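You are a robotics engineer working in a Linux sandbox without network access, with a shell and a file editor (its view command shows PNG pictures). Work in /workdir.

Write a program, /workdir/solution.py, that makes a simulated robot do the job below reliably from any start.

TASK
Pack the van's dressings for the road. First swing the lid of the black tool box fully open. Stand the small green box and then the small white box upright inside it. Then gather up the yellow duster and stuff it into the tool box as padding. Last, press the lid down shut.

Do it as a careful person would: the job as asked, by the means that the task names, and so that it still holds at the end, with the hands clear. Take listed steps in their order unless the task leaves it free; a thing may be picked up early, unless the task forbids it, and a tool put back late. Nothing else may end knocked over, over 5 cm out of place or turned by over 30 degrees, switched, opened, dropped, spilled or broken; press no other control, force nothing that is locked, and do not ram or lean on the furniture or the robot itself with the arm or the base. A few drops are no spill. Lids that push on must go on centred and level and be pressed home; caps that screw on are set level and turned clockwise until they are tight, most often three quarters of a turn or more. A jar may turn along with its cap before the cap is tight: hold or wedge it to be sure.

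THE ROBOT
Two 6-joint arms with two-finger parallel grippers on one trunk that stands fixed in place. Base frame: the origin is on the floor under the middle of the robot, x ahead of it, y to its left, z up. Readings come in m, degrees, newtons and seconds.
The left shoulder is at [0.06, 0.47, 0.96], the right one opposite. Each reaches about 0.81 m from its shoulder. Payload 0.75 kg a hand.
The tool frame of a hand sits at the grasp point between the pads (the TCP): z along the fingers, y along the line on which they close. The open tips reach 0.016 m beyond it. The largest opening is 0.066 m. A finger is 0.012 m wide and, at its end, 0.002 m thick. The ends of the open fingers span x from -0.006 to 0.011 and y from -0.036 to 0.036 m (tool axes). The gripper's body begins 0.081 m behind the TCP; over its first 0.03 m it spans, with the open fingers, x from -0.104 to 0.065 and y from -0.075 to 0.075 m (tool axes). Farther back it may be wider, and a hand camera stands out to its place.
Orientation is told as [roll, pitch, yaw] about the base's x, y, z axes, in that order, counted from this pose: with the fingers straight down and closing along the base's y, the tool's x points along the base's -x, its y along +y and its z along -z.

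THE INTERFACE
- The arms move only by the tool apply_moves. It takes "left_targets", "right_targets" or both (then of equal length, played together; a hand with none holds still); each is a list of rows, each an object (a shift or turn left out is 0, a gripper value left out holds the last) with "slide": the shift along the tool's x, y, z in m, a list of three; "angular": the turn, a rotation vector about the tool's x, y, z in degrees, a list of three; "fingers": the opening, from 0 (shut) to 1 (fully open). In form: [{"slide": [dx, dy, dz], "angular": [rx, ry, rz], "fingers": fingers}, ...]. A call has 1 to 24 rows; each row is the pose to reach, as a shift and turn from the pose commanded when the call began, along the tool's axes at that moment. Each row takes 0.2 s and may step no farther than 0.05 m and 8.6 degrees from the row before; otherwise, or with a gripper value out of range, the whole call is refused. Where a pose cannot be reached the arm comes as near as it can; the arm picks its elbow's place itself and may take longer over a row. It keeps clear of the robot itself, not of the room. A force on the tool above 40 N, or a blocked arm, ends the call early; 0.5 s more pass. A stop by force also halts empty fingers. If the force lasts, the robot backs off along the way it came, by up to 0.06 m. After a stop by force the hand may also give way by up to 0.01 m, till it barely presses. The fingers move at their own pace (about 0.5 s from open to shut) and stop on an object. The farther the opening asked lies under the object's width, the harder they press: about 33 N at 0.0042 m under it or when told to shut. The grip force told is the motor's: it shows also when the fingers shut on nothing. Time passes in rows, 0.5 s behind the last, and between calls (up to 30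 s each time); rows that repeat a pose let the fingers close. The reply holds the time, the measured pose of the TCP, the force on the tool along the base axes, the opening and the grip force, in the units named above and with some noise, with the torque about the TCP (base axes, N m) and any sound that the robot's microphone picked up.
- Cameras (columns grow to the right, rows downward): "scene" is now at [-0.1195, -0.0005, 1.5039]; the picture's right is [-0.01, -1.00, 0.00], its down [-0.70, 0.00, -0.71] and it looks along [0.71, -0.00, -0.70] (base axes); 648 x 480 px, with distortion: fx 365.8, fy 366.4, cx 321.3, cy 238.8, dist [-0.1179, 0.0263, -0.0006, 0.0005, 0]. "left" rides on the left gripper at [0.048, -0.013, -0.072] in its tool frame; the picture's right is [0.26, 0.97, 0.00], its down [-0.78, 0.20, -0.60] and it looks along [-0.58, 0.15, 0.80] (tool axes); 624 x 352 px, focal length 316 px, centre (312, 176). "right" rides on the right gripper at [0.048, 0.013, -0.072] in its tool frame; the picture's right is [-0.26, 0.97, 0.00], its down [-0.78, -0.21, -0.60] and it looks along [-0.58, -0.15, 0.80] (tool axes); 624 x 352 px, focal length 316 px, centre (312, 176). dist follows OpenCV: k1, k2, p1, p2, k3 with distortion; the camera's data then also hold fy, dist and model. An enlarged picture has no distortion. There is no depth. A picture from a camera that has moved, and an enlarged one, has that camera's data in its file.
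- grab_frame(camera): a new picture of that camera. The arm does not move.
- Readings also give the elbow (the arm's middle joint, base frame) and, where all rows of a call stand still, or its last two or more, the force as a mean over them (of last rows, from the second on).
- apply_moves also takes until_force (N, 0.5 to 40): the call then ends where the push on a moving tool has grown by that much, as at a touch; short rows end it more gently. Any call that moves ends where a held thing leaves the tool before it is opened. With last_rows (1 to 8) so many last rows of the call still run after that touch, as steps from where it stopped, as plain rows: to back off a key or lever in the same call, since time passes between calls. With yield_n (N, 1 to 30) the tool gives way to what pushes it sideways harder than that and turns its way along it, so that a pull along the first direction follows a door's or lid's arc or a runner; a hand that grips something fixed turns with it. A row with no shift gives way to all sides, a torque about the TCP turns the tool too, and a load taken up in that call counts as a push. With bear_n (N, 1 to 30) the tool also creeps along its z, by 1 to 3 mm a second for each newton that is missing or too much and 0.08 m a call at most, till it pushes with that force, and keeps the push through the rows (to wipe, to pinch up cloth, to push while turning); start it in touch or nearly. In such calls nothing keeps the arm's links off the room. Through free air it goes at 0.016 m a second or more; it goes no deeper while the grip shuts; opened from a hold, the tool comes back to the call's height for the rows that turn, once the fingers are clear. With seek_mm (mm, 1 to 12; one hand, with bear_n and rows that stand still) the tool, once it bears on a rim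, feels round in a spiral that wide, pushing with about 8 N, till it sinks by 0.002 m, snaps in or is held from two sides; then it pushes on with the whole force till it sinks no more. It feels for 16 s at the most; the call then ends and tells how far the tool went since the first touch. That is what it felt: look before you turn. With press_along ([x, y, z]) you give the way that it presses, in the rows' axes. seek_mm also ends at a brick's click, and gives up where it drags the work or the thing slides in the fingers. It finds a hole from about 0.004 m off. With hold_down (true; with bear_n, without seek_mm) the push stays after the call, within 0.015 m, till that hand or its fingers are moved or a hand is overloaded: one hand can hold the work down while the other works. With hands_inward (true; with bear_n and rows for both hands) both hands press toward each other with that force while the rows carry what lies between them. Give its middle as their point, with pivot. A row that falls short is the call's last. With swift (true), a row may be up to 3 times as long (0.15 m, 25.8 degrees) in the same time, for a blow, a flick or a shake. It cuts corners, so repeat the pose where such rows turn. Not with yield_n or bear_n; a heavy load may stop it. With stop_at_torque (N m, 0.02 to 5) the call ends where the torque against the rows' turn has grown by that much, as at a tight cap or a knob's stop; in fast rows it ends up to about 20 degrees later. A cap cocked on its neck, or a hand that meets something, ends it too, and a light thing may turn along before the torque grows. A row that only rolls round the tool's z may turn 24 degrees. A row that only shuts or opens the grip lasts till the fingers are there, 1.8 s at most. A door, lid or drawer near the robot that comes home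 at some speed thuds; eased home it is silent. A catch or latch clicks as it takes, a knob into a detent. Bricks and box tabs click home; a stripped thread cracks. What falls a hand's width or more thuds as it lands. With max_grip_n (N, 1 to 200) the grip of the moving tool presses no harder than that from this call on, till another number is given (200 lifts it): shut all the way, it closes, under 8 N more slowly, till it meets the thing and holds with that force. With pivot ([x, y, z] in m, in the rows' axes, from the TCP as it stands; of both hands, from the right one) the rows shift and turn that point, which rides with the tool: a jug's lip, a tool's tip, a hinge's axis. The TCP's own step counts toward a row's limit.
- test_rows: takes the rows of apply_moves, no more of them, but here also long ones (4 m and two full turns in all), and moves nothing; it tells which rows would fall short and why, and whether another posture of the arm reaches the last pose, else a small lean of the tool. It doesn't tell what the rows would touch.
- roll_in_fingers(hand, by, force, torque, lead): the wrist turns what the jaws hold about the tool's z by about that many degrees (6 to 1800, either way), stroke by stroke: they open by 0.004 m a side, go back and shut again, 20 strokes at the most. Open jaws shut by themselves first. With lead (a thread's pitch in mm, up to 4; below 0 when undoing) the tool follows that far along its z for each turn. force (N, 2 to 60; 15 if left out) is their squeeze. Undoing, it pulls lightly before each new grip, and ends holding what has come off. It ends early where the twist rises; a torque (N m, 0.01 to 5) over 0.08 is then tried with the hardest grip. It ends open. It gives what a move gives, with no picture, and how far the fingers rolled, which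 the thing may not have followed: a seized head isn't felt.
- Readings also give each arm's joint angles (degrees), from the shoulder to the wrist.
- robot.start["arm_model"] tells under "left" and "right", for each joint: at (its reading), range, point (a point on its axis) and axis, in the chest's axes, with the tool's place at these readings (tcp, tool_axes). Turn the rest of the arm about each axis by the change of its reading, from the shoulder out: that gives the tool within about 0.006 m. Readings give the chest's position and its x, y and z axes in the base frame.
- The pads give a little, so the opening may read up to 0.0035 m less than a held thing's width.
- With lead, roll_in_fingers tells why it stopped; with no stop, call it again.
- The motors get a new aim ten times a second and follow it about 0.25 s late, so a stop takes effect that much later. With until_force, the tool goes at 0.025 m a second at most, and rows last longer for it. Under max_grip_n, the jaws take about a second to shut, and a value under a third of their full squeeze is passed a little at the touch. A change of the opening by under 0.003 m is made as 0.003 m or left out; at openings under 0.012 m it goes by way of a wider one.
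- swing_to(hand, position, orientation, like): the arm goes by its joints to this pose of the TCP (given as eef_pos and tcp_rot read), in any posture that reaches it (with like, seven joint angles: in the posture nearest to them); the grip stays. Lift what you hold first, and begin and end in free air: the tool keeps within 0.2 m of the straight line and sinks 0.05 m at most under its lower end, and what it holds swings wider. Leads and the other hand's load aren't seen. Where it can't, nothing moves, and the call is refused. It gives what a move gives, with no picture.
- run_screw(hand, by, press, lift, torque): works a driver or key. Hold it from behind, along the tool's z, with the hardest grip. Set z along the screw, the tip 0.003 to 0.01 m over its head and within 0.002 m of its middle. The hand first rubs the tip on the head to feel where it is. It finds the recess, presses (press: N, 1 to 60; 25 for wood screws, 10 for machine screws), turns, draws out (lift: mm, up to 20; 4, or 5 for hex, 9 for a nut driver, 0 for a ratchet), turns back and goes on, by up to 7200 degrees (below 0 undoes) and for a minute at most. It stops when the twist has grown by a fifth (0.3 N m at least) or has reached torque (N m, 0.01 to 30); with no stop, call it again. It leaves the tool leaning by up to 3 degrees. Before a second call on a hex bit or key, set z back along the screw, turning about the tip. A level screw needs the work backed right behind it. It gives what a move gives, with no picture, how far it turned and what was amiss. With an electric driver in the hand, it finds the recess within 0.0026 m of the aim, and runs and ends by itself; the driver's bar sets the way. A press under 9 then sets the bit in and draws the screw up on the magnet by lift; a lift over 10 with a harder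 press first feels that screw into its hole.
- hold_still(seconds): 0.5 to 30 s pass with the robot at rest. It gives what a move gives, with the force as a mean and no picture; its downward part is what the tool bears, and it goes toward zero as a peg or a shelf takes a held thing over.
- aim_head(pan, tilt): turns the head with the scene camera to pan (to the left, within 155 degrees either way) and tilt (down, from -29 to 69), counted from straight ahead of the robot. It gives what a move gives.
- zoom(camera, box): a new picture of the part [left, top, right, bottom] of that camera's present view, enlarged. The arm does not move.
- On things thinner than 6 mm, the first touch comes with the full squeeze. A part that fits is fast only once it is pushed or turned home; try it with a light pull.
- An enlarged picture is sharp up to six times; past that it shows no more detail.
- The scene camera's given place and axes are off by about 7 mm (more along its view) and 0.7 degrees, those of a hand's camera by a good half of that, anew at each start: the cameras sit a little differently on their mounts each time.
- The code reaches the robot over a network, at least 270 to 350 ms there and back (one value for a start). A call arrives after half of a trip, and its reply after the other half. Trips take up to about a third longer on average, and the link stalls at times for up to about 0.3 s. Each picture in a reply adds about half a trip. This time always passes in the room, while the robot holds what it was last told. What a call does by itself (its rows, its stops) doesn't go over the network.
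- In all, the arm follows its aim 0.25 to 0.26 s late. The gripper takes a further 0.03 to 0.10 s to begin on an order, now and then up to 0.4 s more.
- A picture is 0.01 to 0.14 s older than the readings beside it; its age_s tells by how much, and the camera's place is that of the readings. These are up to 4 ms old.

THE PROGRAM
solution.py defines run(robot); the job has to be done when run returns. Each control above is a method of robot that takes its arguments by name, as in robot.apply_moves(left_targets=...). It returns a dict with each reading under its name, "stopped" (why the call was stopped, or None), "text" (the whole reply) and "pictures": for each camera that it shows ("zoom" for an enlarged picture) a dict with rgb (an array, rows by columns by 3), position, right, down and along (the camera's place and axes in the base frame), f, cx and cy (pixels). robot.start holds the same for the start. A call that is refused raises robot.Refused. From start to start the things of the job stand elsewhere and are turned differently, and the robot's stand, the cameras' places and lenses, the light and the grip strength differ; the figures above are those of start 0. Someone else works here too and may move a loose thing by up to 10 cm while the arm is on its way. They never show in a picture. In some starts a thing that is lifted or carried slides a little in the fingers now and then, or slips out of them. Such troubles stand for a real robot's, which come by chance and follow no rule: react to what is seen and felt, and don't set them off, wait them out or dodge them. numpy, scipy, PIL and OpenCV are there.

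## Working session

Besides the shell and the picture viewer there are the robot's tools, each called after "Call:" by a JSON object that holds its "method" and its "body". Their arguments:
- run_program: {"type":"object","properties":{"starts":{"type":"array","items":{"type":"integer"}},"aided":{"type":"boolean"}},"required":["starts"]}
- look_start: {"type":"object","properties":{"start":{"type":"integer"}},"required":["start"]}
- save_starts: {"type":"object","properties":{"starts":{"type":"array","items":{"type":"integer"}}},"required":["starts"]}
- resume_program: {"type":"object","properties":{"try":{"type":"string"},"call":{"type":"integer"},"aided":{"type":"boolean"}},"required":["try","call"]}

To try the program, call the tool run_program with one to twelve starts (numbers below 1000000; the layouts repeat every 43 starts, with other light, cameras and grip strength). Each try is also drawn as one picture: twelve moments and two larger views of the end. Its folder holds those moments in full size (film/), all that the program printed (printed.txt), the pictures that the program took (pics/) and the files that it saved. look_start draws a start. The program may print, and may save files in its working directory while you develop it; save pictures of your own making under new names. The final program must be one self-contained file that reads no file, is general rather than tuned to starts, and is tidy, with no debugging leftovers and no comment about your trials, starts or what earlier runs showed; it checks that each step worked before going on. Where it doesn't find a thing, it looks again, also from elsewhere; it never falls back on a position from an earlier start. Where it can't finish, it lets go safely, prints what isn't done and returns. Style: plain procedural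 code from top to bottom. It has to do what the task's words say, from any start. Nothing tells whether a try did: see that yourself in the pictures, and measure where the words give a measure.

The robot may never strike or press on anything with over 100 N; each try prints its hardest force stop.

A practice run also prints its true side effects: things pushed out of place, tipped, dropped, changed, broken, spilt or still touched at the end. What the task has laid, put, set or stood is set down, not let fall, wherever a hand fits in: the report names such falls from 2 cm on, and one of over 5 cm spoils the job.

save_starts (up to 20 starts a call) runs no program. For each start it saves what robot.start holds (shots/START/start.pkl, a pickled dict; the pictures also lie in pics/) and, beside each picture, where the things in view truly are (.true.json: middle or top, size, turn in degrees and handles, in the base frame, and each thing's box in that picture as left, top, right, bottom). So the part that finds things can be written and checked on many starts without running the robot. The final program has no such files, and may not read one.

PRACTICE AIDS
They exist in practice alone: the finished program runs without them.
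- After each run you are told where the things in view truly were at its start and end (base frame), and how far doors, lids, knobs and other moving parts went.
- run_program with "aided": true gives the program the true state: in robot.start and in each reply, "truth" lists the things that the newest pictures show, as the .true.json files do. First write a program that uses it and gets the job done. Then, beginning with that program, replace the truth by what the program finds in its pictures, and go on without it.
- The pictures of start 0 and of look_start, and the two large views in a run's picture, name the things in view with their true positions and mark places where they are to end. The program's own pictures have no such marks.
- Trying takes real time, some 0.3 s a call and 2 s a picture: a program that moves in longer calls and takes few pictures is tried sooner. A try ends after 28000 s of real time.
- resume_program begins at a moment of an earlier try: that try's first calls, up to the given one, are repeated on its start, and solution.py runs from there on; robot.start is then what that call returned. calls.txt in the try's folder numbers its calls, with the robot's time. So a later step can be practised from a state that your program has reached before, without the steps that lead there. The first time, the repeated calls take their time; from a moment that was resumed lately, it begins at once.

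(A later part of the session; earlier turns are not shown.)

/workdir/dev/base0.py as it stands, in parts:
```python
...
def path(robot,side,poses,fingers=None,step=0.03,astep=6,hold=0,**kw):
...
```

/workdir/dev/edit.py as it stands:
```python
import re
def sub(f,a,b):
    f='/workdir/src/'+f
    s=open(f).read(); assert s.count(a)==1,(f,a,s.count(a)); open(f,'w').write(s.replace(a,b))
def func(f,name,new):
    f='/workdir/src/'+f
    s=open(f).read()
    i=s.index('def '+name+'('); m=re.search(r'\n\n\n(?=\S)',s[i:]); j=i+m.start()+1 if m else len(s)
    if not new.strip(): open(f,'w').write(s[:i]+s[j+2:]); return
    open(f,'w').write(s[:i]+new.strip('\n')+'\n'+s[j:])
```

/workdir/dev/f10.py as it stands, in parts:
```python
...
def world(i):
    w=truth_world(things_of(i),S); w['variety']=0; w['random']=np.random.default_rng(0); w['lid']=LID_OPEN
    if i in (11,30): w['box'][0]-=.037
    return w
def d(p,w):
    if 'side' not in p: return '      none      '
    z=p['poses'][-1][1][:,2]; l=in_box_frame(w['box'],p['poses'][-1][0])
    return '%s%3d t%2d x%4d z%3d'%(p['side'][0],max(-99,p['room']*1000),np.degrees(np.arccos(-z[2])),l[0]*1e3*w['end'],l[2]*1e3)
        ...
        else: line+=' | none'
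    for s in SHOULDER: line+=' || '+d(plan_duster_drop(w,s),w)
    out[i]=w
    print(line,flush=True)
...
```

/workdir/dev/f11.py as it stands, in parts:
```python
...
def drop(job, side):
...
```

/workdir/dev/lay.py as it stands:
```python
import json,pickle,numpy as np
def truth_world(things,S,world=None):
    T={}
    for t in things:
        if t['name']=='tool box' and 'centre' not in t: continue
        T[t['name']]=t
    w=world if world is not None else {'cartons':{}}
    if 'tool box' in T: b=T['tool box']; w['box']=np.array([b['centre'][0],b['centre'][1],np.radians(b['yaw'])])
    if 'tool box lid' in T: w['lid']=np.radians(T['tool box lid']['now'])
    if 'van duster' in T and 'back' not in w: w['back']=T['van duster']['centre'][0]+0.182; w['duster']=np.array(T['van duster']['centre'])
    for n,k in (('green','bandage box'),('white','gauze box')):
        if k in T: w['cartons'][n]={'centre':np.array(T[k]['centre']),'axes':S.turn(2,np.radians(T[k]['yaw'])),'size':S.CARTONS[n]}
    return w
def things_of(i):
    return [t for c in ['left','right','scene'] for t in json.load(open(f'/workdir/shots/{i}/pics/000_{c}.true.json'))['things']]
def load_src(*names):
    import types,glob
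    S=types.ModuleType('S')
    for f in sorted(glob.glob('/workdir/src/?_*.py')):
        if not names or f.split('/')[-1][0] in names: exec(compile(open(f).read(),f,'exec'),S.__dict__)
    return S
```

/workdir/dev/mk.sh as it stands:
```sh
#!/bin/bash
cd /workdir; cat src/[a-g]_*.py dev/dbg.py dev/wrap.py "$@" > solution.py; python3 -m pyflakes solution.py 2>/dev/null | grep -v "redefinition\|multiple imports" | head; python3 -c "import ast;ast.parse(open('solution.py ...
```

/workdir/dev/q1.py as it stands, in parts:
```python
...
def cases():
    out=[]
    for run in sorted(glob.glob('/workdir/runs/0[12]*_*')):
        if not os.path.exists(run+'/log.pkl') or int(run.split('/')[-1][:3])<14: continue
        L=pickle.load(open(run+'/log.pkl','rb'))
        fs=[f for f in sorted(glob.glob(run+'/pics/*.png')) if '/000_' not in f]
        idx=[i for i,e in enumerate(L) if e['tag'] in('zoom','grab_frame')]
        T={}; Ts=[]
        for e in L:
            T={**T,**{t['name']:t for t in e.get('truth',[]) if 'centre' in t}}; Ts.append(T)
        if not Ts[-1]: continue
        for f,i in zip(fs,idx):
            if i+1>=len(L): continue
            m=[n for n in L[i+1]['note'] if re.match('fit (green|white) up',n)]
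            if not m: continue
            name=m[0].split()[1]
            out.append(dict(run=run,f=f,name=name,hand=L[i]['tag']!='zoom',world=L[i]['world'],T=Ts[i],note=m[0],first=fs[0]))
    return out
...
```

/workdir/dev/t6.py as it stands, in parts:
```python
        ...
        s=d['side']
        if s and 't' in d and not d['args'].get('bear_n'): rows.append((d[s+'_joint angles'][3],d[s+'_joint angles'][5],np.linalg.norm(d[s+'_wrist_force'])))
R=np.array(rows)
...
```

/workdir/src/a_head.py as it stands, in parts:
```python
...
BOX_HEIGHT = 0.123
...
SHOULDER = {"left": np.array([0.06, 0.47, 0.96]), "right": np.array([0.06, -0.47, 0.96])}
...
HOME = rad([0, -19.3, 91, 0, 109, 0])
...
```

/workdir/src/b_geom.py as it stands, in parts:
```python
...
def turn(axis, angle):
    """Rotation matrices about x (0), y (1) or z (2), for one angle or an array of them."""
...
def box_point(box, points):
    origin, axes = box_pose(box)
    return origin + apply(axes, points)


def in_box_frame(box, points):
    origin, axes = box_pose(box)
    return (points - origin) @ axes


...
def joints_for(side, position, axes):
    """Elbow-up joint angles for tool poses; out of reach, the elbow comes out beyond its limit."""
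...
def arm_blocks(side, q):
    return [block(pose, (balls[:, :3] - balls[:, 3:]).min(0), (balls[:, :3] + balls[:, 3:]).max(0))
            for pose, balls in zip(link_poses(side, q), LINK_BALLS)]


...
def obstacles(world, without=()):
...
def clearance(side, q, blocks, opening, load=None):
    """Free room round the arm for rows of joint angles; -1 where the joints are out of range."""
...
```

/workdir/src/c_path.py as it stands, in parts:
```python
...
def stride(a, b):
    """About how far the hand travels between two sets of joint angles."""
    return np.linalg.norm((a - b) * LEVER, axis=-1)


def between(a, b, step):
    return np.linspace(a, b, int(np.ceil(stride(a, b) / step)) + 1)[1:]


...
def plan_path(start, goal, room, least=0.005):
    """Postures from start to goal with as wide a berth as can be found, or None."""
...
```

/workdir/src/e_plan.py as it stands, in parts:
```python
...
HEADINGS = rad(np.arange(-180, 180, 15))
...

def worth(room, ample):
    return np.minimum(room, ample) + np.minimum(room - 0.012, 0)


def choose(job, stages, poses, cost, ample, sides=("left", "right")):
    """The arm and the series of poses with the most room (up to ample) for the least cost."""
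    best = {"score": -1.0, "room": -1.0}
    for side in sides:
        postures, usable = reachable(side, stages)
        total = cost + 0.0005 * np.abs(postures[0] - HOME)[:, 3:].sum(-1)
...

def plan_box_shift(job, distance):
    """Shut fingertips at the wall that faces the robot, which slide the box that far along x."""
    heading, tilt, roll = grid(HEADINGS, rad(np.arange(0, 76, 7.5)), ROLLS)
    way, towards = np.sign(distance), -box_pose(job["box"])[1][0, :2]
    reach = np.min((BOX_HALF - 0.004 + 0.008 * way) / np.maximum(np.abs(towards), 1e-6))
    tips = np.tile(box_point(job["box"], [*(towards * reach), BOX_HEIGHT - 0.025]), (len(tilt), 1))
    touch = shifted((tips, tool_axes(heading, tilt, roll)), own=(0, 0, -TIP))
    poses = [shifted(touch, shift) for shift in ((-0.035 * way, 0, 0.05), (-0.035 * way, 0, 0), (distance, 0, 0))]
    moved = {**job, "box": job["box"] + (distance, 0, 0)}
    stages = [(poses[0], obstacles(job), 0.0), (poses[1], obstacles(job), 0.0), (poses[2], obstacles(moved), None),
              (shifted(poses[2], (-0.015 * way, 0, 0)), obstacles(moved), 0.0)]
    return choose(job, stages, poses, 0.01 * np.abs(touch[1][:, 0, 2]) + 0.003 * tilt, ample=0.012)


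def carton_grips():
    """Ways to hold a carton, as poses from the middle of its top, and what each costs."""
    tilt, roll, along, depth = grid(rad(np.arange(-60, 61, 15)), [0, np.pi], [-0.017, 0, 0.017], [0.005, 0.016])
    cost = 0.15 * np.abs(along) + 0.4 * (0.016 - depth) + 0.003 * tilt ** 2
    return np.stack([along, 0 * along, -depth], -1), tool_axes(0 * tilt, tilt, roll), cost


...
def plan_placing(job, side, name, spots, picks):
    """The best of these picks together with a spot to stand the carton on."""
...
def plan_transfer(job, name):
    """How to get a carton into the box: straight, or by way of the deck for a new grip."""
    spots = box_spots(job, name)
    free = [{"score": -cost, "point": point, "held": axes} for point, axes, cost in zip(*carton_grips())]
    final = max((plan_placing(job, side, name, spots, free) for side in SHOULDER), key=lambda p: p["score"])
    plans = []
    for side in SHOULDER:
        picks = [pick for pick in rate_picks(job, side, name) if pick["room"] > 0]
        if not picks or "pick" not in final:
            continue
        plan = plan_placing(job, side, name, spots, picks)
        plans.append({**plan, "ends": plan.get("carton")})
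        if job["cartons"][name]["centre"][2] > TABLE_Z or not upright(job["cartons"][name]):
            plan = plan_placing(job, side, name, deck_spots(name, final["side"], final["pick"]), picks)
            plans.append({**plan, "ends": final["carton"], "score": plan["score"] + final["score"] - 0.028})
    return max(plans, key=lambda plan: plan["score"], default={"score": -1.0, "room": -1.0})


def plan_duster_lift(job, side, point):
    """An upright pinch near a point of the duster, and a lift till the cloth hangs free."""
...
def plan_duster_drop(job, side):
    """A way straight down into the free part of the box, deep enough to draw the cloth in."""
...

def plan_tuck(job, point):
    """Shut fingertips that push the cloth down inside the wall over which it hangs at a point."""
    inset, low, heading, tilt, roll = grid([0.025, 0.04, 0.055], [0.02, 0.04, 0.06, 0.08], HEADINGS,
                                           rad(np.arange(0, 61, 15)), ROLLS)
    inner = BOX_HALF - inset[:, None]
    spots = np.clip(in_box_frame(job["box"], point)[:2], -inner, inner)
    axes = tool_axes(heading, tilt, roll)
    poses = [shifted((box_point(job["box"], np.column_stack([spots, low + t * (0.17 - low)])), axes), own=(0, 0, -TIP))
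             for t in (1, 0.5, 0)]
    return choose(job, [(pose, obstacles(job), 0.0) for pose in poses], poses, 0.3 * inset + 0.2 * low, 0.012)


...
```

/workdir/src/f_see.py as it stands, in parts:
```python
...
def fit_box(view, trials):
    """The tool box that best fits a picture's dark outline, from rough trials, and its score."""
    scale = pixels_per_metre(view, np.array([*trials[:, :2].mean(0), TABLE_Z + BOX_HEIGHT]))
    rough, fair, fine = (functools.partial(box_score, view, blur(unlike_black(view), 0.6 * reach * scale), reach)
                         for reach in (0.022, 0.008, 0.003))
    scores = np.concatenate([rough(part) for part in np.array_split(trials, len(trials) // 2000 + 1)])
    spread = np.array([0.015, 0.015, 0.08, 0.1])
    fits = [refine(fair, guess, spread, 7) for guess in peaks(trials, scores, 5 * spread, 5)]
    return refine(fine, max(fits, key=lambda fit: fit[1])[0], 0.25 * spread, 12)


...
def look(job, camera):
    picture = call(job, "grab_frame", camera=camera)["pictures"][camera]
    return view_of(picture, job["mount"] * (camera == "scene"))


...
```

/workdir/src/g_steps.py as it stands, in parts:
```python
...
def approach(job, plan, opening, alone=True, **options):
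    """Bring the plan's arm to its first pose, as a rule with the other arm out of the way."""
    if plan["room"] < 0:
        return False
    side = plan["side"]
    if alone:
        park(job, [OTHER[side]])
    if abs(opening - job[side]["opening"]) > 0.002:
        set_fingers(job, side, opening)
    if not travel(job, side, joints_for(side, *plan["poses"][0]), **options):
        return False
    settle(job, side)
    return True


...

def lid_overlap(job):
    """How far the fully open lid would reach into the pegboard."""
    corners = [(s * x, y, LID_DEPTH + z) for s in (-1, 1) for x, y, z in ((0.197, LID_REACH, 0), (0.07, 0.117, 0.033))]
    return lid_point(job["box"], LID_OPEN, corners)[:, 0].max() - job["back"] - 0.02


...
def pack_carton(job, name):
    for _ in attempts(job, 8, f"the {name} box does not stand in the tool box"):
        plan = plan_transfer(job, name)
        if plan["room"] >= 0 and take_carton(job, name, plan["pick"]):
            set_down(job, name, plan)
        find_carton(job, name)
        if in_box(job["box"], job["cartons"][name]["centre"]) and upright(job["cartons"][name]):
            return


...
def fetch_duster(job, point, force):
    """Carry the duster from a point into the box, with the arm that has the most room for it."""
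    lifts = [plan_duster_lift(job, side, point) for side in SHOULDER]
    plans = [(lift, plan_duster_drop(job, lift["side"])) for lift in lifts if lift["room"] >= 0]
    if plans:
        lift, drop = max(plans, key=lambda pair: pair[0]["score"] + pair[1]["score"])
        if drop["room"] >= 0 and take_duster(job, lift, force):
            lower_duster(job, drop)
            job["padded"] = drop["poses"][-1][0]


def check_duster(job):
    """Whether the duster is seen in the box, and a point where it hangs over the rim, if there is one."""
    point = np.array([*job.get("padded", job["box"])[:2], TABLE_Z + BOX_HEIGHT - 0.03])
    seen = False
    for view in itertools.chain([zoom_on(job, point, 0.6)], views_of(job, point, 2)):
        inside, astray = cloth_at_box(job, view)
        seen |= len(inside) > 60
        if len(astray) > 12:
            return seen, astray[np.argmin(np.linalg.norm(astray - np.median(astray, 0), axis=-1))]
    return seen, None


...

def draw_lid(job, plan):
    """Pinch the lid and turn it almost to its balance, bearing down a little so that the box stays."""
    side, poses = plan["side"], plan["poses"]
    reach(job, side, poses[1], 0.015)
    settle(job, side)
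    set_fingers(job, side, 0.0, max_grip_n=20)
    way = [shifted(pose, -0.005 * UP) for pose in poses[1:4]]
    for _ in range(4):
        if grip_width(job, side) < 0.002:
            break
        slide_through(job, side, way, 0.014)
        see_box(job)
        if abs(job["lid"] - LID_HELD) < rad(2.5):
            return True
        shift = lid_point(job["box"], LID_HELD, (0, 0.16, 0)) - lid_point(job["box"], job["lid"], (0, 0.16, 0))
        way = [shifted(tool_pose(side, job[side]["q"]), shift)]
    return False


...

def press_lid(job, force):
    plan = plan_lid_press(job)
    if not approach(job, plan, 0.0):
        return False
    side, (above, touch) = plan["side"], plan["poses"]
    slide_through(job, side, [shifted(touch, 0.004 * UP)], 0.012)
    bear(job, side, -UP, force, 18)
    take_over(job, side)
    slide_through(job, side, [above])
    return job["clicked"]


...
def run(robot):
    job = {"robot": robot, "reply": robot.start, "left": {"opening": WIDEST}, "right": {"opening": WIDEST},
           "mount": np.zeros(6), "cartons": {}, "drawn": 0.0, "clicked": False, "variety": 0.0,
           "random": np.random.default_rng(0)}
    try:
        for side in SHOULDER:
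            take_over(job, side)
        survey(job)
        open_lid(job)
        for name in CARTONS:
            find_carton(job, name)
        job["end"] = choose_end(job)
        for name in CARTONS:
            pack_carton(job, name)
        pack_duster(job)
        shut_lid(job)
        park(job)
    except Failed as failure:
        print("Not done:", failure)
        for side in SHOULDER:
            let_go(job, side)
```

```bash
cd /workdir/dev && python3 - <<'EOF'
from edit import *
sub('g_steps.py','TABLE_Z + BOX_HEIGHT - 0.03])','TABLE_Z + BOX_HEIGHT])')
s=open('f10.py').read()
s=s.replace("    for s in SHOULDER: line+=' || '+d(plan_duster_drop(w,s),w)\n","""    p=plan_duster_drop(w,'left'); line+=' || '+d(p,w); lf=plan_duster_lift(w,'left',w['duster']); line+=' lift %d'%(lf['room']*1e3)
    CLOTH={"balls": np.array([(0, 0, -0.06, 0.035), (0, 0, -0.12, 0.04), (0, 0, -0.18, 0.035)]), "hangs": True}
    room=lambda q: clearance('left',q,obstacles(w)+arm_blocks('right',HOME),0.0,CLOTH)
    a,b=joints_for('left',*lf['poses'][-1]),joints_for('left',*p['poses'][0]); path=plan_path(a,b,room)
    line+=' ends %d %d '%tuple(room(np.array([a,b]))*1e3)+('NO PATH' if path is None else 'min %d len %.2f'%(room(np.vstack([between(x,y,.01) for x,y in zip(path,path[1:])])).min()*1e3,sum(stride(x,y) for x,y in zip(path,path[1:]))))
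""")
open('f10.py','w').write(s)
EOF
(python3 f10.py /tmp/w1.pkl $(seq 0 21) > o1.txt 2>&1 &) ; python3 f10.py /tmp/w2.pkl $(seq 22 42) > o2.txt 2>&1; sleep 25; cat o1.txt o2.txt
```

```text
 0 e-1 |g r pk 28 pl 22      x 125 |w r pk 48 pl 21      x  20 || l 12 t59 x-124 z140 lift 19 ends 33 18 min 18 len 1.15
 1 e 1 |g r pk 17 pl 22 deck x  84 |w r pk 43 pl 14      x -63 || l 20 t29 x   0 z 79 lift 42 ends 59 55 min 49 len 0.40
 2 e 1 |g r pk 11 pl 33 deck x 125 |w r pk 47 pl 22 deck x  20 || l 18 t59 x -75 z140 lift 31 ends 31 37 min 34 len 0.80
 3 e 1 |g r pk 22 pl 22 deck x  83 |w r pk 20 pl 20      x -63 || l 20 t59 x   0 z109 lift 32 ends 32 35 min 34 len 0.77
 4 e-1 |g r pk 32 pl 20      x  83 |w r pk 48 pl 19      x   0 || l 17 t59 x-125 z140 lift 29 ends 31 31 min 28 len 0.79
 5 e 1 |g r pk 20 pl 22 deck x 125 |w r pk 48 pl 18      x -63 || l 21 t29 x  50 z 79 lift 31 ends 31 64 min 33 len 0.72
 6 e 1 |g r pk 15 pl 20 deck x 125 |w r pk 41 pl 22 deck x  21 || l 22 t29 x -74 z 79 lift 31 ends 31 68 min 34 len 0.88
 7 e 1 |g r pk 19 pl 23      x 125 |w r pk 47 pl 20      x  63 || l 18 t14 x -75 z 50 lift 34 ends 34 68 min 34 len 0.37
 8 e-1 |g r pk 32 pl 31 deck x  63 |w r pk 32 pl  2      x 104 || l 20 t59 x -50 z109 lift 31 ends 31 22 min 22 len 0.67
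 9 e 1 |g r pk 32 pl 22 deck x 126 |w r pk 48 pl 20      x -63 || l 22 t29 x  50 z 79 lift 31 ends 31 68 min 33 len 0.43
10 e-1 |g r pk 17 pl 20      x  63 |w r pk 47 pl 10      x 104 || l 16 t59 x -50 z109 lift 31 ends 31 47 min 33 len 0.53
11 e 1 |g r pk 15 pl 22      x 104 |w r pk 48 pl 20      x   0 || l 25 t 0 x -74 z 50 lift 32 ends 32 59 min 32 len 0.50
12 e-1 |g r pk 32 pl 22 deck x 125 |w r pk 39 pl 20      x -42 || l 21 t 0 x  49 z 50 lift 31 ends 31 67 min 34 len 0.35
13 e-1 |g r pk 32 pl 22 deck x -21 |w r pk 60 pl 15      x 105 || l 21 t14 x -75 z 79 lift 49 ends 59 60 min 40 len 0.39
14 e 1 |g r pk 32 pl 22 deck x 125 |w r pk 48 pl 20      x -63 || l 20 t29 x  50 z 79 lift 31 ends 31 68 min 32 len 0.40
15 e 1 |g r pk 22 pl 28 deck x 125 |w r pk 47 pl 22 deck x  20 || l 30 t45 x -49 z109 lift 32 ends 32 50 min 35 len 0.60
16 e-1 |g r pk 22 pl 22 deck x 126 |w r pk 47 pl 22 deck x  20 || l 20 t29 x -75 z 79 lift 31 ends 31 68 min 31 len 0.47
17 e-1 |g r pk 25 pl 15      x 125 |w r pk 60 pl 14      x  20 || l 16 t14 x -75 z 50 lift 49 ends 59 68 min 43 len 0.35
18 e-1 |g r pk 21 pl 22 deck x 126 |w r pk 48 pl 20      x -42 || l 22 t 0 x  24 z 50 lift 32 ends 32 57 min 37 len 0.53
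19 e 1 |g r pk 22 pl 22      x 125 |w r pk 38 pl 20      x  20 || l 21 t 0 x -75 z 50 lift 32 ends 32 68 min 34 len 0.51
20 e 1 |g r pk 21 pl 22 deck x 125 |w r pk 47 pl 22 deck x  41 || l 27 t 0 x -74 z 50 lift 31 ends 31 68 min 36 len 0.64
21 e 1 |g r pk 32 pl 22 deck x 125 |w r pk 48 pl 19      x -63 || l 20 t59 x  25 z109 lift 31 ends 31 65 min 33 len 0.40
22 e 1 |g r pk 23 pl 22 deck x 126 |w r pk 47 pl 22 deck x  21 || l 20 t29 x -74 z 79 lift 32 ends 32 68 min 33 len 0.49
23 e-1 |g r pk 20 pl 22 deck x 125 |w r pk 47 pl 22 deck x  20 || l 20 t29 x -75 z 79 lift 30 ends 30 68 min 34 len 0.66
24 e-1 |g r pk 18 pl 19      x  41 |w r pk 48 pl 15      x 125 || l 22 t59 x -50 z109 lift 32 ends 32 39 min 36 len 1.02
25 e 1 |g r pk 32 pl 31 deck x 125 |w r pk 27 pl 22 deck x  20 || l 20 t29 x -75 z 79 lift 32 ends 32 68 min 34 len 0.63
26 e-1 |g r pk 32 pl 22      x 104 |w r pk 48 pl 19      x   0 || l 20 t29 x  75 z109 lift 22 ends 47 59 min 42 len 0.82
27 e-1 |g r pk 32 pl 19      x  83 |w r pk 60 pl  7      x  20 || l 19 t45 x-100 z109 lift 31 ends 31 61 min 34 len 0.65
28 e 1 |g r pk 11 pl 20      x  63 |w r pk 47 pl 22 deck x 125 || l 21 t 0 x -75 z 50 lift 31 ends 31 68 min 32 len 0.60
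29 e-1 |g r pk 32 pl 22 deck x 125 |w r pk 47 pl 22 deck x  20 || l 18 t29 x -75 z 79 lift 31 ends 31 68 min 30 len 0.48
30 e 1 |g r pk 21 pl 20      x 125 |w r pk 48 pl 20      x  20 || l 25 t 0 x -74 z 50 lift 32 ends 32 68 min 33 len 0.60
31 e 1 |g r pk 13 pl 25 deck x 125 |w r pk 47 pl 22 deck x  20 || l 22 t45 x -74 z109 lift 32 ends 32 61 min 36 len 0.95
32 e-1 |g r pk 19 pl 22 deck x 125 |w r pk 48 pl 20      x -42 || l 20 t 0 x  49 z 50 lift 31 ends 31 67 min 33 len 0.55
33 e-1 |g r pk 32 pl 22 deck x 125 |w r pk 47 pl 22 deck x  20 || l 33 t59 x -75 z140 lift 30 ends 30 56 min 31 len 0.87
34 e 1 |g r pk 21 pl 19      x -41 |w r pk 47 pl 22 deck x 125 || l 27 t45 x  50 z109 lift 47 ends 59 61 min 40 len 0.39
35 e 1 |g r pk 19 pl 31 deck x  63 |w r pk 22 pl 22 deck x 125 || l 17 t59 x -50 z109 lift 31 ends 31 68 min 32 len 0.74
36 e 1 |g r pk 24 pl 20 deck x 105 |w r pk 17 pl 14 deck x  20 || l 17 t45 x -75 z109 lift 32 ends 32 61 min 33 len 0.80
37 e-1 |g r pk 32 pl 22 deck x 125 |w r pk 48 pl 20      x -42 || l 20 t 0 x  49 z 50 lift 31 ends 31 67 min 33 len 0.53
38 e-1 |g r pk 28 pl 22 deck x 125 |w r pk 47 pl 22 deck x  20 || l 24 t14 x -75 z 79 lift 31 ends 31 68 min 34 len 0.71
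39 e-1 |g r pk 26 pl 19      x  83 |w r pk 50 pl 11      x -21 || l 21 t29 x-100 z109 lift 31 ends 31 26 min 25 len 0.66
40 e-1 |g r pk 30 pl 12      x  63 |w r pk 31 pl 22 deck x -63 || l 23 t59 x -25 z140 lift 31 ends 31 28 min 28 len 0.77
41 e 1 |g r pk 27 pl 22 deck x 104 |w r pk 47 pl 22 deck x   0 || l 22 t45 x -74 z109 lift 31 ends 31 62 min 31 len 0.64
42 e-1 |g r pk 20 pl 22 deck x 125 |w r pk 48 pl 20      x -63 || l 21 t 0 x  49 z 50 lift 31 ends 31 68 min 35 len 0.66
```

```bash
cd /workdir/dev && cat > f14.py <<'EOF'
from f10 import *
for i in map(int,sys.argv[1:]):
    w0=world(i); print(i,w0['box'].round(3),np.degrees(w0['box'][2]).round(),w0['back'])
    for end in (-1,1):
        w={**w0,'end':end,'cartons':dict(w0['cartons'])}; line=' e%2d'%end
        for n in w['cartons']:
            p=plan_transfer(w,n)
            line+=' |%s %s pk%3d pl%3d sc%3d %s %s'%(n[0],p['side'][0],p['pick']['room']*1e3,p['room']*1e3,p['score']*1e3,'deck' if p['ends'] is not p['carton'] else '    ',(in_box_frame(w['box'],p['ends']['centre'])[:2]*1e3).round())
            w['cartons'][n]=p['ends']
        p=plan_duster_drop(w,'left'); print(line,d(p,w),'sc %d'%(p['score']*1e3))
    w={**w0,'end':1,'cartons':{}}
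    free = [{"score": 0, "point": point, "held": axes} for point, axes, cost in zip(*carton_grips())]
    for y in (-.04,0,.04):
        line=''
        for x in np.arange(-.14,.15,.035):
            tops=np.tile(box_point(w['box'],[x,y,.084]),(24,1)); fr=turn(2,HEADINGS)
            line+=' '+'/'.join('%3d'%max(-9,plan_placing(w,s,'white',(tops,fr,np.zeros(24)),free)['room']*1e3) for s in SHOULDER)+' '
        print('  ',y,line)
EOF
python3 f14.py 8 27 10
```

```text
8 [0.521 0.071 1.361] 78.0 0.7050000000000001
 e-1 |g r pk 32 pl 31 sc 16 deck [-63. -34.] |w r pk 32 pl  2 sc -4      [-105.   34.] l 20 t59 x -50 z109 sc -2
 e 1 |g r pk 32 pl 31 sc  8 deck [-63. -34.] |w r pk 47 pl 22 sc  7 deck [105.  17.] l 21 t59 x  50 z140 sc -16
   -0.04   -9/ -6   -9/  1   -9/ 12   -9/ 16   -9/  9   -2/ -9    0/ -9    0/ -9   -8/ -9 
   0   -9/ 10   -9/ 19   -9/ 16   -9/ 14   -4/  9    1/ -7    9/ -9    5/ -9    4/ -9 
   0.04   -9/ -6   -9/  0   -9/  1   -9/  2   -8/ -2    3/ -9    2/ -9    2/ -9   -5/ -9 
27 [0.493 0.063 1.309] 75.0 0.7050000000000001
 e-1 |g r pk 32 pl 19 sc 26      [-84. -17.] |w r pk 60 pl  7 sc -5      [-21.  34.] l 19 t45 x-100 z109 sc -7
 e 1 |g r pk 25 pl 13 sc 13      [-63. -17.] |w r pk 47 pl 22 sc 10 deck [105.  17.] l 17 t59 x  50 z140 sc -15
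   -0.04   -9/ -6   -9/  9   -9/ 21   -9/ 19   -9/ 18    0/  3    4/ -9    0/ -9   -3/ -9 
   0   -9/ 12   -9/ 19   -9/ 18   -9/ 18   -8/ 14    1/ 14    8/ -9   12/ -9   12/ -9 
   0.04   -9/ -3   -9/  1   -9/ 10   -9/ 19   -9/  9    0/  3    4/ -9    1/ -9   -6/ -9 
10 [0.396 0.09  1.361] 78.0 0.655
 e-1 |g r pk 17 pl 20 sc 26      [-63. -34.] |w r pk 47 pl 10 sc 16      [-105.   34.] l 16 t59 x -50 z109 sc 0
 e 1 |g r pk 24 pl 19 sc 20      [-42. -34.] |w r pk 47 pl 22 sc 21 deck [105.   0.] l 22 t59 x  50 z140 sc -12
   -0.04   -9/  0   -9/ 16   -9/ 25   -9/ 20   -4/ 20    3/ 20    7/  9    2/ -9   -4/ -9 
   0   -9/ 26   -9/ 27   -9/ 23   -9/ 26   -2/ 15    4/ 14    9/  9   19/  9   10/ -9 
   0.04   -9/  2   -9/  9   -9/ 17   -9/ 16   -8/ 15    2/ 15    2/ -2    2/ -9   -3/ -9 
```

```bash
cd /workdir/dev && python3 - <<'EOF'
from edit import *
func('e_plan.py','worth','''
def worth(room, ample):
    return np.minimum(room, ample) + 2 * np.minimum(room - 0.012, 0)


def fits(job, plan):
    """Whether a plan has room enough; after failed tries, a graze is put up with."""
    return plan["room"] >= -min(job["variety"], 0.006)
''')
sub('e_plan.py','if pick["room"] > 0]','if fits(job, pick)]')
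sub('g_steps.py','''    if plan["room"] < 0:
        return False''','''    if not fits(job, plan):
        return False''')
sub('g_steps.py','if plan["room"] >= 0 and take_carton','if fits(job, plan) and take_carton')
sub('g_steps.py','if lift["room"] >= 0]','if fits(job, lift)]')
sub('g_steps.py','if drop["room"] >= 0 and','if fits(job, drop) and')
EOF
python3 f10.py /tmp/w3.pkl 8 27 10 39 40 2 28 36 & cat f8.py; wait; ./mk.sh
```

```text
from lay import *
S=load_src('a','b','c','e'); globals().update({k:v for k,v in S.__dict__.items() if k[0]!='_'})
def d(p,w=None):
    if 'side' not in p: return '     none    '
    z=p['poses'][1][1][:,2]
    return '%s%3d t%3d h%4d'%(p['side'][0],max(-99,p['room']*1000),np.degrees(np.arccos(-z[2])),np.degrees(np.arctan2(z[1],z[0])))
for i in (7,11,12,16,18,19,20,23,28,29,30,32,37,38,42):
    w=truth_world(things_of(i),S); w['variety']=0; w['random']=np.random.default_rng(0); w['lid']=LID_OPEN; w['cartons']={}
    if i in (11,30): w['box'][0]-=.037
    line='%2d '%i
    for s in SHOULDER:
        p=plan_lid_pinch(w,s); line+=' | '+d(p)
        if 'side' in p:
            w2={**w,'lid':LID_HELD,s:{'q':joints_for(s,*p['poses'][-2])}}
            q=plan_lid_push(w2,np.linspace(LID_HELD,rad(52),3),s); line+=' > '+d(q,w2)+' %3d'%(p['score']*1e3)
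    print(line,flush=True)
 8 e 1 |g r pk 32 pl 31 deck x -63 |w r pk 47 pl 22 deck x 105 || l 21 t59 x  50 z140 lift 31 ends 31 22 min 22 len 0.67
27 e 1 |g r pk 25 pl 13      x -63 |w r pk 47 pl 22 deck x 104 || l 17 t59 x  50 z140 lift 31 ends 31 18 min 18 len 0.67
10 e-1 |g r pk 17 pl 20      x  63 |w r pk 47 pl 10      x 104 || l 16 t59 x -50 z109 lift 31 ends 31 47 min 33 len 0.53
39 e-1 |g r pk 26 pl 19      x  83 |w r pk 50 pl 11      x -21 || l 21 t29 x-100 z109 lift 31 ends 31 26 min 25 len 0.66
40 e-1 |g r pk 30 pl 12      x  63 |w r pk 31 pl 22 deck x -63 || l 23 t59 x -25 z140 lift 31 ends 31 28 min 28 len 0.77
 2 e 1 |g r pk 11 pl 33 deck x 125 |w r pk 47 pl 22 deck x  20 || l 18 t59 x -75 z140 lift 31 ends 31 37 min 34 len 0.80
28 e 1 |g r pk 11 pl 20      x  63 |w r pk 47 pl 22 deck x 125 || l 21 t 0 x -75 z 50 lift 31 ends 31 68 min 32 len 0.60
36 e 1 |g r pk 24 pl 20 deck x 105 |w r pk 17 pl 14 deck x  20 || l 17 t45 x -75 z109 lift 32 ends 32 61 min 33 len 0.80
```

Call:
{"method": "run_program", "body": {"starts": [86,51,73,90], "aided": true}}

```text
start 86: the program ran to its end; ended at 331 s after 116 calls; force stops 0; side effects: none; picture: runs/020_start86/film.png
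truly, at the start (base frame, m): tool box lid middle [0.363, 0.076, 1.12], turned to 68.0 degrees (shut 0.0, open 105.0); bandage box middle [0.404, -0.296, 0.912], turned -122.0 degrees; gauze box middle [0.35, -0.454, 0.92], turned 109.0 degrees; van duster middle [0.473, 0.35, 0.881], its own corners [[0.284, 0.446, 0.882], [0.296, 0.244, 0.881], [0.654, 0.26, 0.881], [0.643, 0.462, 0.881]], 100% lying open; tool box middle [0.443, 0.008, 0.941], turned 50.0 degrees; torch middle [0.42, 0.55, 0.902], turned -70.0 degrees; gate key middle [0.641, -0.405, 1.25], turned -90.0 degrees; loading list board middle [0.641, 0.4, 1.242], turned -90.0 degrees; kiosk key middle [0.641, -0.33, 1.25], turned -90.0 degrees; daily check board middle [0.641, 0.6, 1.242], turned -90.0 degrees; ramp key middle [0.641, -0.255, 1.25], turned -90.0 degrees; cleaning list board middle [0.641, 0.2, 1.242], turned -90.0 degrees
truly, at the end (base frame, m): tool box lid middle [0.444, 0.007, 1.047], turned to -0.0 degrees (shut 0.0, open 105.0); van duster middle [0.488, 0.086, 0.9], its own corners [[0.45, 0.049, 0.887], [0.509, 0.126, 0.887], [0.459, 0.096, 0.885], [0.563, 0.031, 0.885]], 23% lying open; tool box middle [0.443, 0.008, 0.941], turned 50.0 degrees; torch middle [0.42, 0.55, 0.902], turned -70.0 degrees; gate key middle [0.641, -0.405, 1.25], turned -90.0 degrees; loading list board middle [0.641, 0.4, 1.242], turned -90.0 degrees; kiosk key middle [0.641, -0.33, 1.25], turned -90.0 degrees; daily check board middle [0.641, 0.6, 1.242], turned -90.0 degrees; ramp key middle [0.641, -0.255, 1.25], turned -90.0 degrees; cleaning list board middle [0.641, 0.2, 1.242], turned -90.0 degrees
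truly, parts that move: tool box lid turns from 0 (shut) to 105 (open) degrees: 68 at the start, -0 to 105 on the way, -0 at the end

start 51: the program ran to its end; ended at 465 s after 168 calls; force stops 0; side effects: none; picture: runs/020_start51/film.png
truly, at the start (base frame, m): tool box lid middle [0.418, 0.092, 1.12], turned to 68.0 degrees (shut 0.0, open 105.0); bandage box middle [0.494, -0.302, 0.912], turned 175.0 degrees; gauze box middle [0.402, -0.267, 0.92], turned -50.0 degrees; van duster middle [0.523, 0.4, 0.881], its own corners [[0.334, 0.496, 0.882], [0.346, 0.294, 0.881], [0.704, 0.31, 0.881], [0.693, 0.512, 0.881]], 100% lying open; tool box middle [0.521, 0.071, 0.941], turned 78.0 degrees; torch middle [0.47, 0.6, 0.902], turned -70.0 degrees; loading list board middle [0.691, 0.45, 1.242], turned -90.0 degrees; gate key middle [0.691, -0.355, 1.25], turned -90.0 degrees; kiosk key middle [0.691, -0.28, 1.25], turned -90.0 degrees; daily check board middle [0.691, 0.65, 1.242], turned -90.0 degrees
truly, at the end (base frame, m): tool box lid middle [0.523, 0.071, 1.047], turned to -0.0 degrees (shut 0.0, open 105.0); bandage box middle [0.534, 0.003, 0.916], turned -132.0 degrees; tool box top [0.522, 0.071, 0.884], turned 78.0 degrees; gauze box middle [0.525, 0.208, 0.924], turned 78.0 degrees; van duster middle [0.581, 0.194, 0.912], its own corners [[0.53, 0.16, 0.934], [0.525, 0.126, 0.888], [0.541, 0.177, 0.885], [0.577, 0.245, 0.885]], 19% lying open; tool box middle [0.522, 0.071, 0.941], turned 78.0 degrees; torch middle [0.47, 0.6, 0.902], turned -70.0 degrees; loading list board middle [0.691, 0.45, 1.242], turned -90.0 degrees; gate key middle [0.691, -0.355, 1.25], turned -90.0 degrees; kiosk key middle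 [0.691, -0.28, 1.25], turned -90.0 degrees; daily check board middle [0.691, 0.65, 1.242], turned -90.0 degrees
truly, parts that move: tool box lid turns from 0 (shut) to 105 (open) degrees: 68 at the start, -0 to 105 on the way, -0 at the end

start 73: the program ran to its end; ended at 410 s after 149 calls; force stops 0; side effects: none; picture: runs/020_start73/film.png
truly, at the start (base frame, m): tool box lid middle [0.49, 0.025, 1.12], turned to 68.0 degrees (shut 0.0, open 105.0); bandage box middle [0.247, -0.248, 0.912], turned -14.0 degrees; tool box top [0.385, 0.033, 0.884], turned -94.0 degrees; gauze box middle [0.317, -0.344, 0.92], turned -27.0 degrees; van duster middle [0.373, 0.4, 0.881], its own corners [[0.184, 0.496, 0.882], [0.196, 0.294, 0.881], [0.554, 0.31, 0.881], [0.543, 0.512, 0.881]], 100% lying open; tool box middle [0.385, 0.033, 0.941], turned -94.0 degrees; loading list board middle [0.541, 0.45, 1.242], turned -90.0 degrees; gate key middle [0.541, -0.355, 1.25], turned -90.0 degrees; torch middle [0.32, 0.6, 0.902], turned -70.0 degrees; kiosk key middle [0.541, -0.28, 1.25], turned -90.0 degrees; daily check board middle [0.541, 0.65, 1.242], turned -90.0 degrees; cleaning list board middle [0.541, 0.25, 1.242], turned -90.0 degrees; ramp key middle [0.541, -0.205, 1.25], turned -90.0 degrees
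truly, at the end (base frame, m): tool box lid middle [0.385, 0.036, 1.047], turned to -0.0 degrees (shut 0.0, open 105.0); tool box top [0.386, 0.036, 0.884], turned -91.0 degrees; gauze box middle [0.413, 0.015, 0.924], turned 43.0 degrees; van duster middle [0.382, 0.131, 0.901], its own corners [[0.378, 0.137, 0.885], [0.336, 0.12, 0.886], [0.363, 0.035, 0.887], [0.472, 0.185, 0.888]], 29% lying open; tool box middle [0.386, 0.036, 0.941], turned -91.0 degrees; loading list board middle [0.541, 0.45, 1.242], turned -90.0 degrees; gate key middle [0.541, -0.355, 1.25], turned -90.0 degrees; torch middle [0.32, 0.6, 0.902], turned -70.0 degrees; kiosk key middle [0.541, -0.28, 1.25], turned -90.0 degrees; daily check board middle [0.541, 0.65, 1.242], turned -90.0 degrees; cleaning list board middle [0.565, 0.251, 1.242], turned -90.0 degrees; ramp key middle [0.541, -0.205, 1.25], turned -90.0 degrees
truly, parts that move: tool box lid turns from 0 (shut) to 105 (open) degrees: 68 at the start, -0 to 105 on the way, -0 at the end

start 90: the program ran to its end; ended at 316 s after 113 calls; force stops 0; side effects: none; picture: runs/020_start90/film.png
truly, at the start (base frame, m): tool box lid middle [0.352, 0.108, 1.12], turned to 68.0 degrees (shut 0.0, open 105.0); bandage box middle [0.33, -0.278, 0.912], turned -96.0 degrees; gauze box middle [0.39, -0.357, 0.92], turned -174.0 degrees; van duster middle [0.473, 0.4, 0.881], its own corners [[0.284, 0.496, 0.882], [0.296, 0.294, 0.881], [0.654, 0.31, 0.881], [0.643, 0.512, 0.881]], 100% lying open; tool box middle [0.439, 0.048, 0.941], turned 55.0 degrees; torch middle [0.42, 0.6, 0.902], turned -70.0 degrees; loading list board middle [0.641, 0.45, 1.242], turned -90.0 degrees; gate key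 middle [0.641, -0.355, 1.25], turned -90.0 degrees; kiosk key middle [0.641, -0.28, 1.25], turned -90.0 degrees; daily check board middle [0.641, 0.65, 1.242], turned -90.0 degrees; cleaning list board middle [0.641, 0.25, 1.242], turned -90.0 degrees; ramp key middle [0.641, -0.205, 1.25], turned -90.0 degrees
truly, at the end (base frame, m): tool box lid middle [0.441, 0.047, 1.047], turned to -0.0 degrees (shut 0.0, open 105.0); bandage box middle [0.406, -0.014, 0.916], turned 26.0 degrees; tool box top [0.44, 0.048, 0.884], turned 55.0 degrees; gauze box middle [0.413, 0.081, 0.924], turned -98.0 degrees; van duster middle [0.491, 0.16, 0.898], its own corners [[0.527, 0.211, 0.885], [0.481, 0.155, 0.885], [0.53, 0.145, 0.885], [0.502, 0.114, 0.885]], 27% lying open; tool box middle [0.44, 0.048, 0.941], turned 55.0 degrees; torch middle [0.42, 0.6, 0.902], turned -70.0 degrees; loading list board middle [0.641, 0.45, 1.242], turned -90.0 degrees; gate key middle [0.641, -0.355, 1.25], turned -90.0 degrees; kiosk key middle [0.641, -0.28, 1.25], turned -90.0 degrees; daily check board middle [0.641, 0.65, 1.242], turned -90.0 degrees; cleaning list board middle [0.641, 0.25, 1.242], turned -90.0 degrees; ramp key middle [0.641, -0.205, 1.25], turned -90.0 degrees
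truly, parts that move: tool box lid turns from 0 (shut) to 105 (open) degrees: 68 at the start, -0 to 105 on the way, -0 at the end
```

```bash
cd /workdir/dev && cat > rep.py <<'EOF'
import pickle,sys,re,glob,os,cv2,numpy as np
from lay import *
S=load_src('a','b'); ims=[]
for r in sys.argv[1:]:
    L=pickle.load(open(r+'/log.pkl','rb')); T={}; notes=[]; tilt={}; box0=None; moved=0; errs=[]
    fs=iter([f for f in sorted(glob.glob(r+'/pics/*.png')) if '/000_' not in f]); pic=None; cl=[]; F=0; ev=[]; prev={}
    for i,d in enumerate(L):
        for n in d['note']:
            notes.append(n)
            if n.startswith('cloth_at_box'): cl.append(pic)
        if d['tag'] in('zoom','grab_frame'): pic=next(fs,None)
        for t in d.get('truth',[]):
            if 'centre' in t: T[t['name']]=t
        if 'tool box' in T:
            b=np.array([*T['tool box']['centre'][:2],np.radians(T['tool box']['yaw'])]); box0=b if box0 is None else box0; moved=max(moved,np.linalg.norm((b-box0)[:2]))
        if d.get('stopped'): ev.append('%d:%s'%(i+1,d['stopped'][:40]))
        if 'heard' in d.get('text',''): ev.append('%d:%s'%(i+1,re.search('heard: (.*)',d['text']).group(1)))
        for s in('left','right'):
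            if s+'_wrist_force' in d and d['side']==s: F=max(F,np.linalg.norm(d[s+'_wrist_force']))
    line=r[-13:].split('/')[-1]+' L%d'%(int(r.split('start')[-1])%43)
    if T:
        for k in('bandage box','gauze box'):
            t=T[k]; line+=' %s%s t%d'%(k[0],(S.in_box_frame(b,np.array(t['centre']))*1e3).round().astype(int),t['tilt'])
        c=S.in_box_frame(b,np.array(T['van duster']['corners'])); line+=' cloth max%s'%(np.abs(c).max(0)*1e3).round().astype(int)
        line+=' box moved %d/%d'%(moved*1e3,np.linalg.norm((b-box0)[:2])*1e3)
    print(line,'F%d'%F,'cpu%d'%L[-1]['cpu'],*ev)
    short=[]
    for n in notes:
        w=n.split()
        if w[0] in('TAKE','STAND'): short.append('%s%s%d'%(w[0][0],w[1][0],float(w[w.index('room')+1])*1e3))
        elif w[0]=='DROP': short.append('D%d'%(float(w[2])*1e3))
        elif w[0]=='cloth_at_box': short.append('c%s/%s'%(w[1],w[2]))
        elif w[-1]=='False' : short.append('!'+w[0])
        elif w[0]=='plan_tuck': short.append('TUCK%d'%(float(w[3])*1e3))
        elif w[0] in('draw_lid','press_lid','plan_box_shift','lid_overlap'): short.append({'draw_lid':'draw','press_lid':'press','plan_box_shift':'shift','lid_overlap':'o'}[w[0]])
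    print('    ',*short, open(r+'/printed.txt').read()[-100:].strip() if 'Not done' in open(r+'/printed.txt').read() else '')
    row=[cv2.resize(cv2.imread(f),(330,210)) for f in cl[-3:]]; row+=[np.zeros((210,330,3),np.uint8)]*(3-len(row)); row=np.hstack(row)
    cv2.putText(row,line[:16],(4,16),0,.55,(0,0,255),2); ims.append(row)
ims+=[ims[0]*0]*(len(ims)%2)
cv2.imwrite('/tmp/s.jpg',cv2.resize(np.vstack([np.hstack(ims[i:i+2]) for i in range(0,len(ims),2)]),None,fx=.8,fy=.8,interpolation=cv2.INTER_AREA))
EOF
python3 rep.py ../runs/020_*
```

```text
020_start51 L8 b[-64 -26  36] t0 g[135  26  44] t0 cloth max[191  81  49] box moved 1/1 F31 cpu82 165:click
     o o Tg33 Sg32 Tg27 Sg17 !measure_carton Tw48 Sw23 Tw25 Sw11 !measure_carton D19 c0/0 c215/0 c402/0 press 
020_start73 L30 b[122   9  36] t0 g[21 27 44] t0 cloth max[171  83  34] box moved 42/3 F30 cpu58 134:click
     o o shift o shift o Tg21 Sg21 !measure_carton Tw48 Sw20 !measure_carton D20 c619/0 c290/0 c378/0 draw shift press 
020_start86 L0 b[-125    2   36] t0 g[-21  -2  44] t0 cloth max[177  94  16] box moved 0/0 F34 cpu57 113:click
     o o Tg33 Sg22 !measure_carton Tw48 Sw21 !measure_carton D13 c0/0 c354/0 c339/0 press 
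020_start90 L4 b[-70  -8  36] t0 g[12 41 44] t0 cloth max[188  93  50] box moved 1/1 F35 cpu63 110:click
     o o Tg33 Sg21 !measure_carton Tw43 Sw12 !measure_carton D17 c0/0 c421/0 c414/0 press 
```

View /tmp/s.jpg

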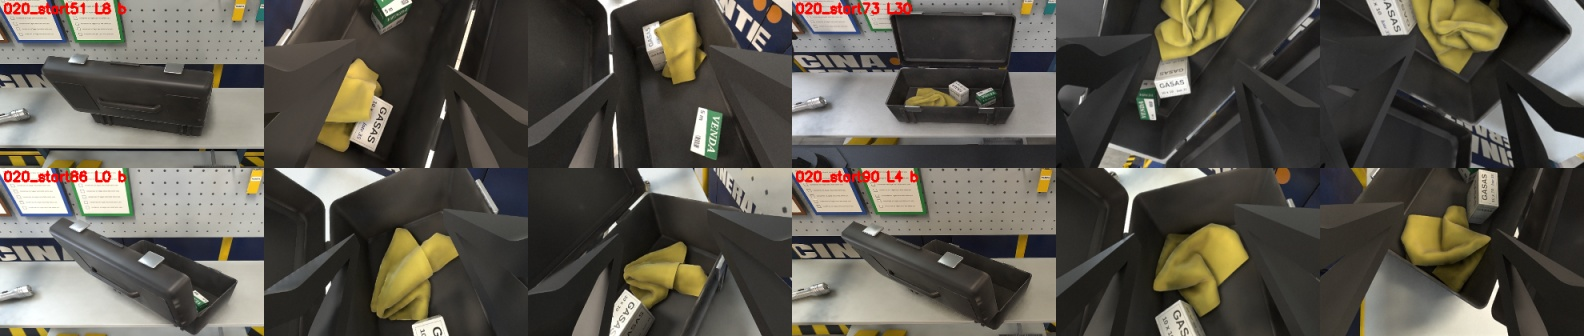

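```bash
cd /workdir/dev && python3 showlog.py ../runs/020_start51 105 152 | cut -c1-170
```

```text
105 ap l 298.0 [497 141 1119] e [-26 -41 60] F [-10 4 -4] g40.7/9 W[504 160 1084]75/8
106 ap l 299.8 [524 183 1059] e [2 2 -1] F [-25 9 -12] g39.6/9 W[528 207 1025]76/4
107 ap l 302.3 [523 183 1010] e [1 2 -9] F [27 -10 5] g39.6/10 W[527 206 977]77/5
108 ap l 304.1 [523 184 979] e [1 2 -9] F [24 -10 3] g39.6/10 W[528 206 945]77/5
109 ap l 308.2 [522 183 956] e [-1 1 -31] F [16 -5 8] g39.4/9 W[527 207 926]77/4 box[522 71 941]78/0
110 sw l 309.3 [522 183 956] e [0 0 0] F [16 -5 7] g39.4/9 W[527 207 925]77/4
111 ap l 310.8 [522 183 956] e [0 0 0] F [0 0 0] g56.3/0 W[526 208 924]78/0
112 ap l 313.3 [522 182 1060] e [-1 0 0] F [-25 11 -10] g56.3/0
113 ap l 318.9 [299 471 1155] e [0 1 -3] F [12 0 7] g56.3/0
114 zoom scene
   # fitbox [0.518 0.071] 78.4 lid 104.1  0.36
115 zoom scene
   # fit white up [0.517 0.205 0.92 ] -101 0.19
   # measure_carton white -> False
   # plan_look left room 0.03 pick None cpu 0.0
116 ap l 323.3 [299 471 1155] e [0 1 -3] F [10 0 7] g66.1/0
117 ap l 328.7 [523 267 1049] e [-3 2 -5] F [-8 0 -1] g66.1/0
118 ap l 330.0 [526 267 1050] e [0 1 -3] F [-18 1 -5] g66.1/0
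119 ap l 331.3 [526 266 1052] e [0 1 -2] F [-4 0 -7] g66.1/0
120 grab_frame left
   # fit white up [0.525 0.209 0.908] -104 0.94
   # fit white lying [0.525 0.187 0.88 ] 165 0.62
   # fit white lying [0.522 0.199 0.906] 74 0.75
   # measure_carton white -> True
121 ap l 339.7 [300 469 1154] e [0 -1 -3] F [11 -2 7] g66.1/0
122 ap l 340.8 [299 470 1154] e [-1 0 -4] F [12 -1 8] g66.1/0
123 zoom scene
   # fitbox [0.517 0.07 ] 78.6 lid 104.1  0.36
124 grab_frame scene
   # find_duster -> [0.47  0.415 0.88 ]
   # plan_duster_lift left left room 0.055 pick None cpu 0.1
   # plan_duster_lift right None room -1.0 pick None cpu 0.0
125 ap l 347.0 [467 414 954] e [-3 -1 -3] F [2 0 6] g66.1/0
126 ap l 348.3 [470 414 956] e [1 -1 -1] F [-15 2 -3] g66.1/0
127 ap l 350.0 [468 417 902] e [-1 2 -1] F [1 -1 6] g66.1/0
128 ap l 352.8 [472 417 898] e [3 2 -6] F [1 -2 25] g65.9/0
129 ap l 355.5 [474 420 897] e [4 5 -8] F [9 0 26] g2.0/33
130 sw l 356.6 [474 420 897] e [0 -1 1] F [2 0 5] g2.0/33
131 ap l 361.7 [469 414 1155] e [-1 -1 0] F [-19 3 -15] g1.8/33
   # take_duster -> True
   # DROP room 0.019 [0.05 0.   0.14]
132 ap l 367.7 [524 145 1235] e [-2 26 5] F [2 0 6] g2.0/33
133 ap l 369.2 [526 119 1227] e [0 -1 -3] F [1 0 6] g2.0/32
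134 ap l 370.5 [526 118 1231] e [0 -1 1] F [-20 8 -5] g2.0/33
135 hold_still 
136 ap l 376.0 [525 119 1018] e [-2 0 -2] F [2 0 5] g1.8/33
137 ap l 377.4 [525 118 1016] e [-1 -1 -5] F [2 0 4] g29.9/0
138 ap l 380.0 [527 118 1172] e [1 -1 -6] F [2 -2 -7] g29.9/0
139 ap l 385.2 [299 470 1154] e [-1 1 -3] F [12 -1 7] g29.9/0
140 zoom scene
   # fitbox [0.517 0.071] 78.5 lid 104.0  0.34
141 grab_frame scene
   # find_duster -> None
142 zoom scene
   # cloth_at_box 0 0 
   # plan_look left room 0.031 pick None cpu 0.0
143 ap l 389.3 [298 471 1153] e [-2 1 -4] F [9 1 2] g65.9/0
144 ap l 395.2 [527 168 1085] e [1 0 -2] F [-20 7 -8] g65.9/0
145 grab_frame left
   # cloth_at_box 215 0 
   # plan_look right room 0.052 pick None cpu 0.0
146 ap l 401.1 [299 470 1156] e [-1 0 -1] F [12 -1 7] g65.9/0
147 ap r 403.4 [297 -470 1154] e [-3 0 -3] F [-3 0 -5] g65.9/0
148 ap r 409.2 [500 23 1110] e [-1 -1 0] F [-15 -15 -5] g65.9/0
149 ap r 410.3 [499 24 1110] e [-1 0 0] F [-12 -11 -3] g65.9/0
150 grab_frame right
   # cloth_at_box 402 0 
151 ap r 416.4 [300 -469 1155] e [1 1 -2] F [11 0 8] g65.9/0
152 ap r 417.5 [299 -470 1154] e [-1 0 -2] F [12 1 8] g65.9/0
```

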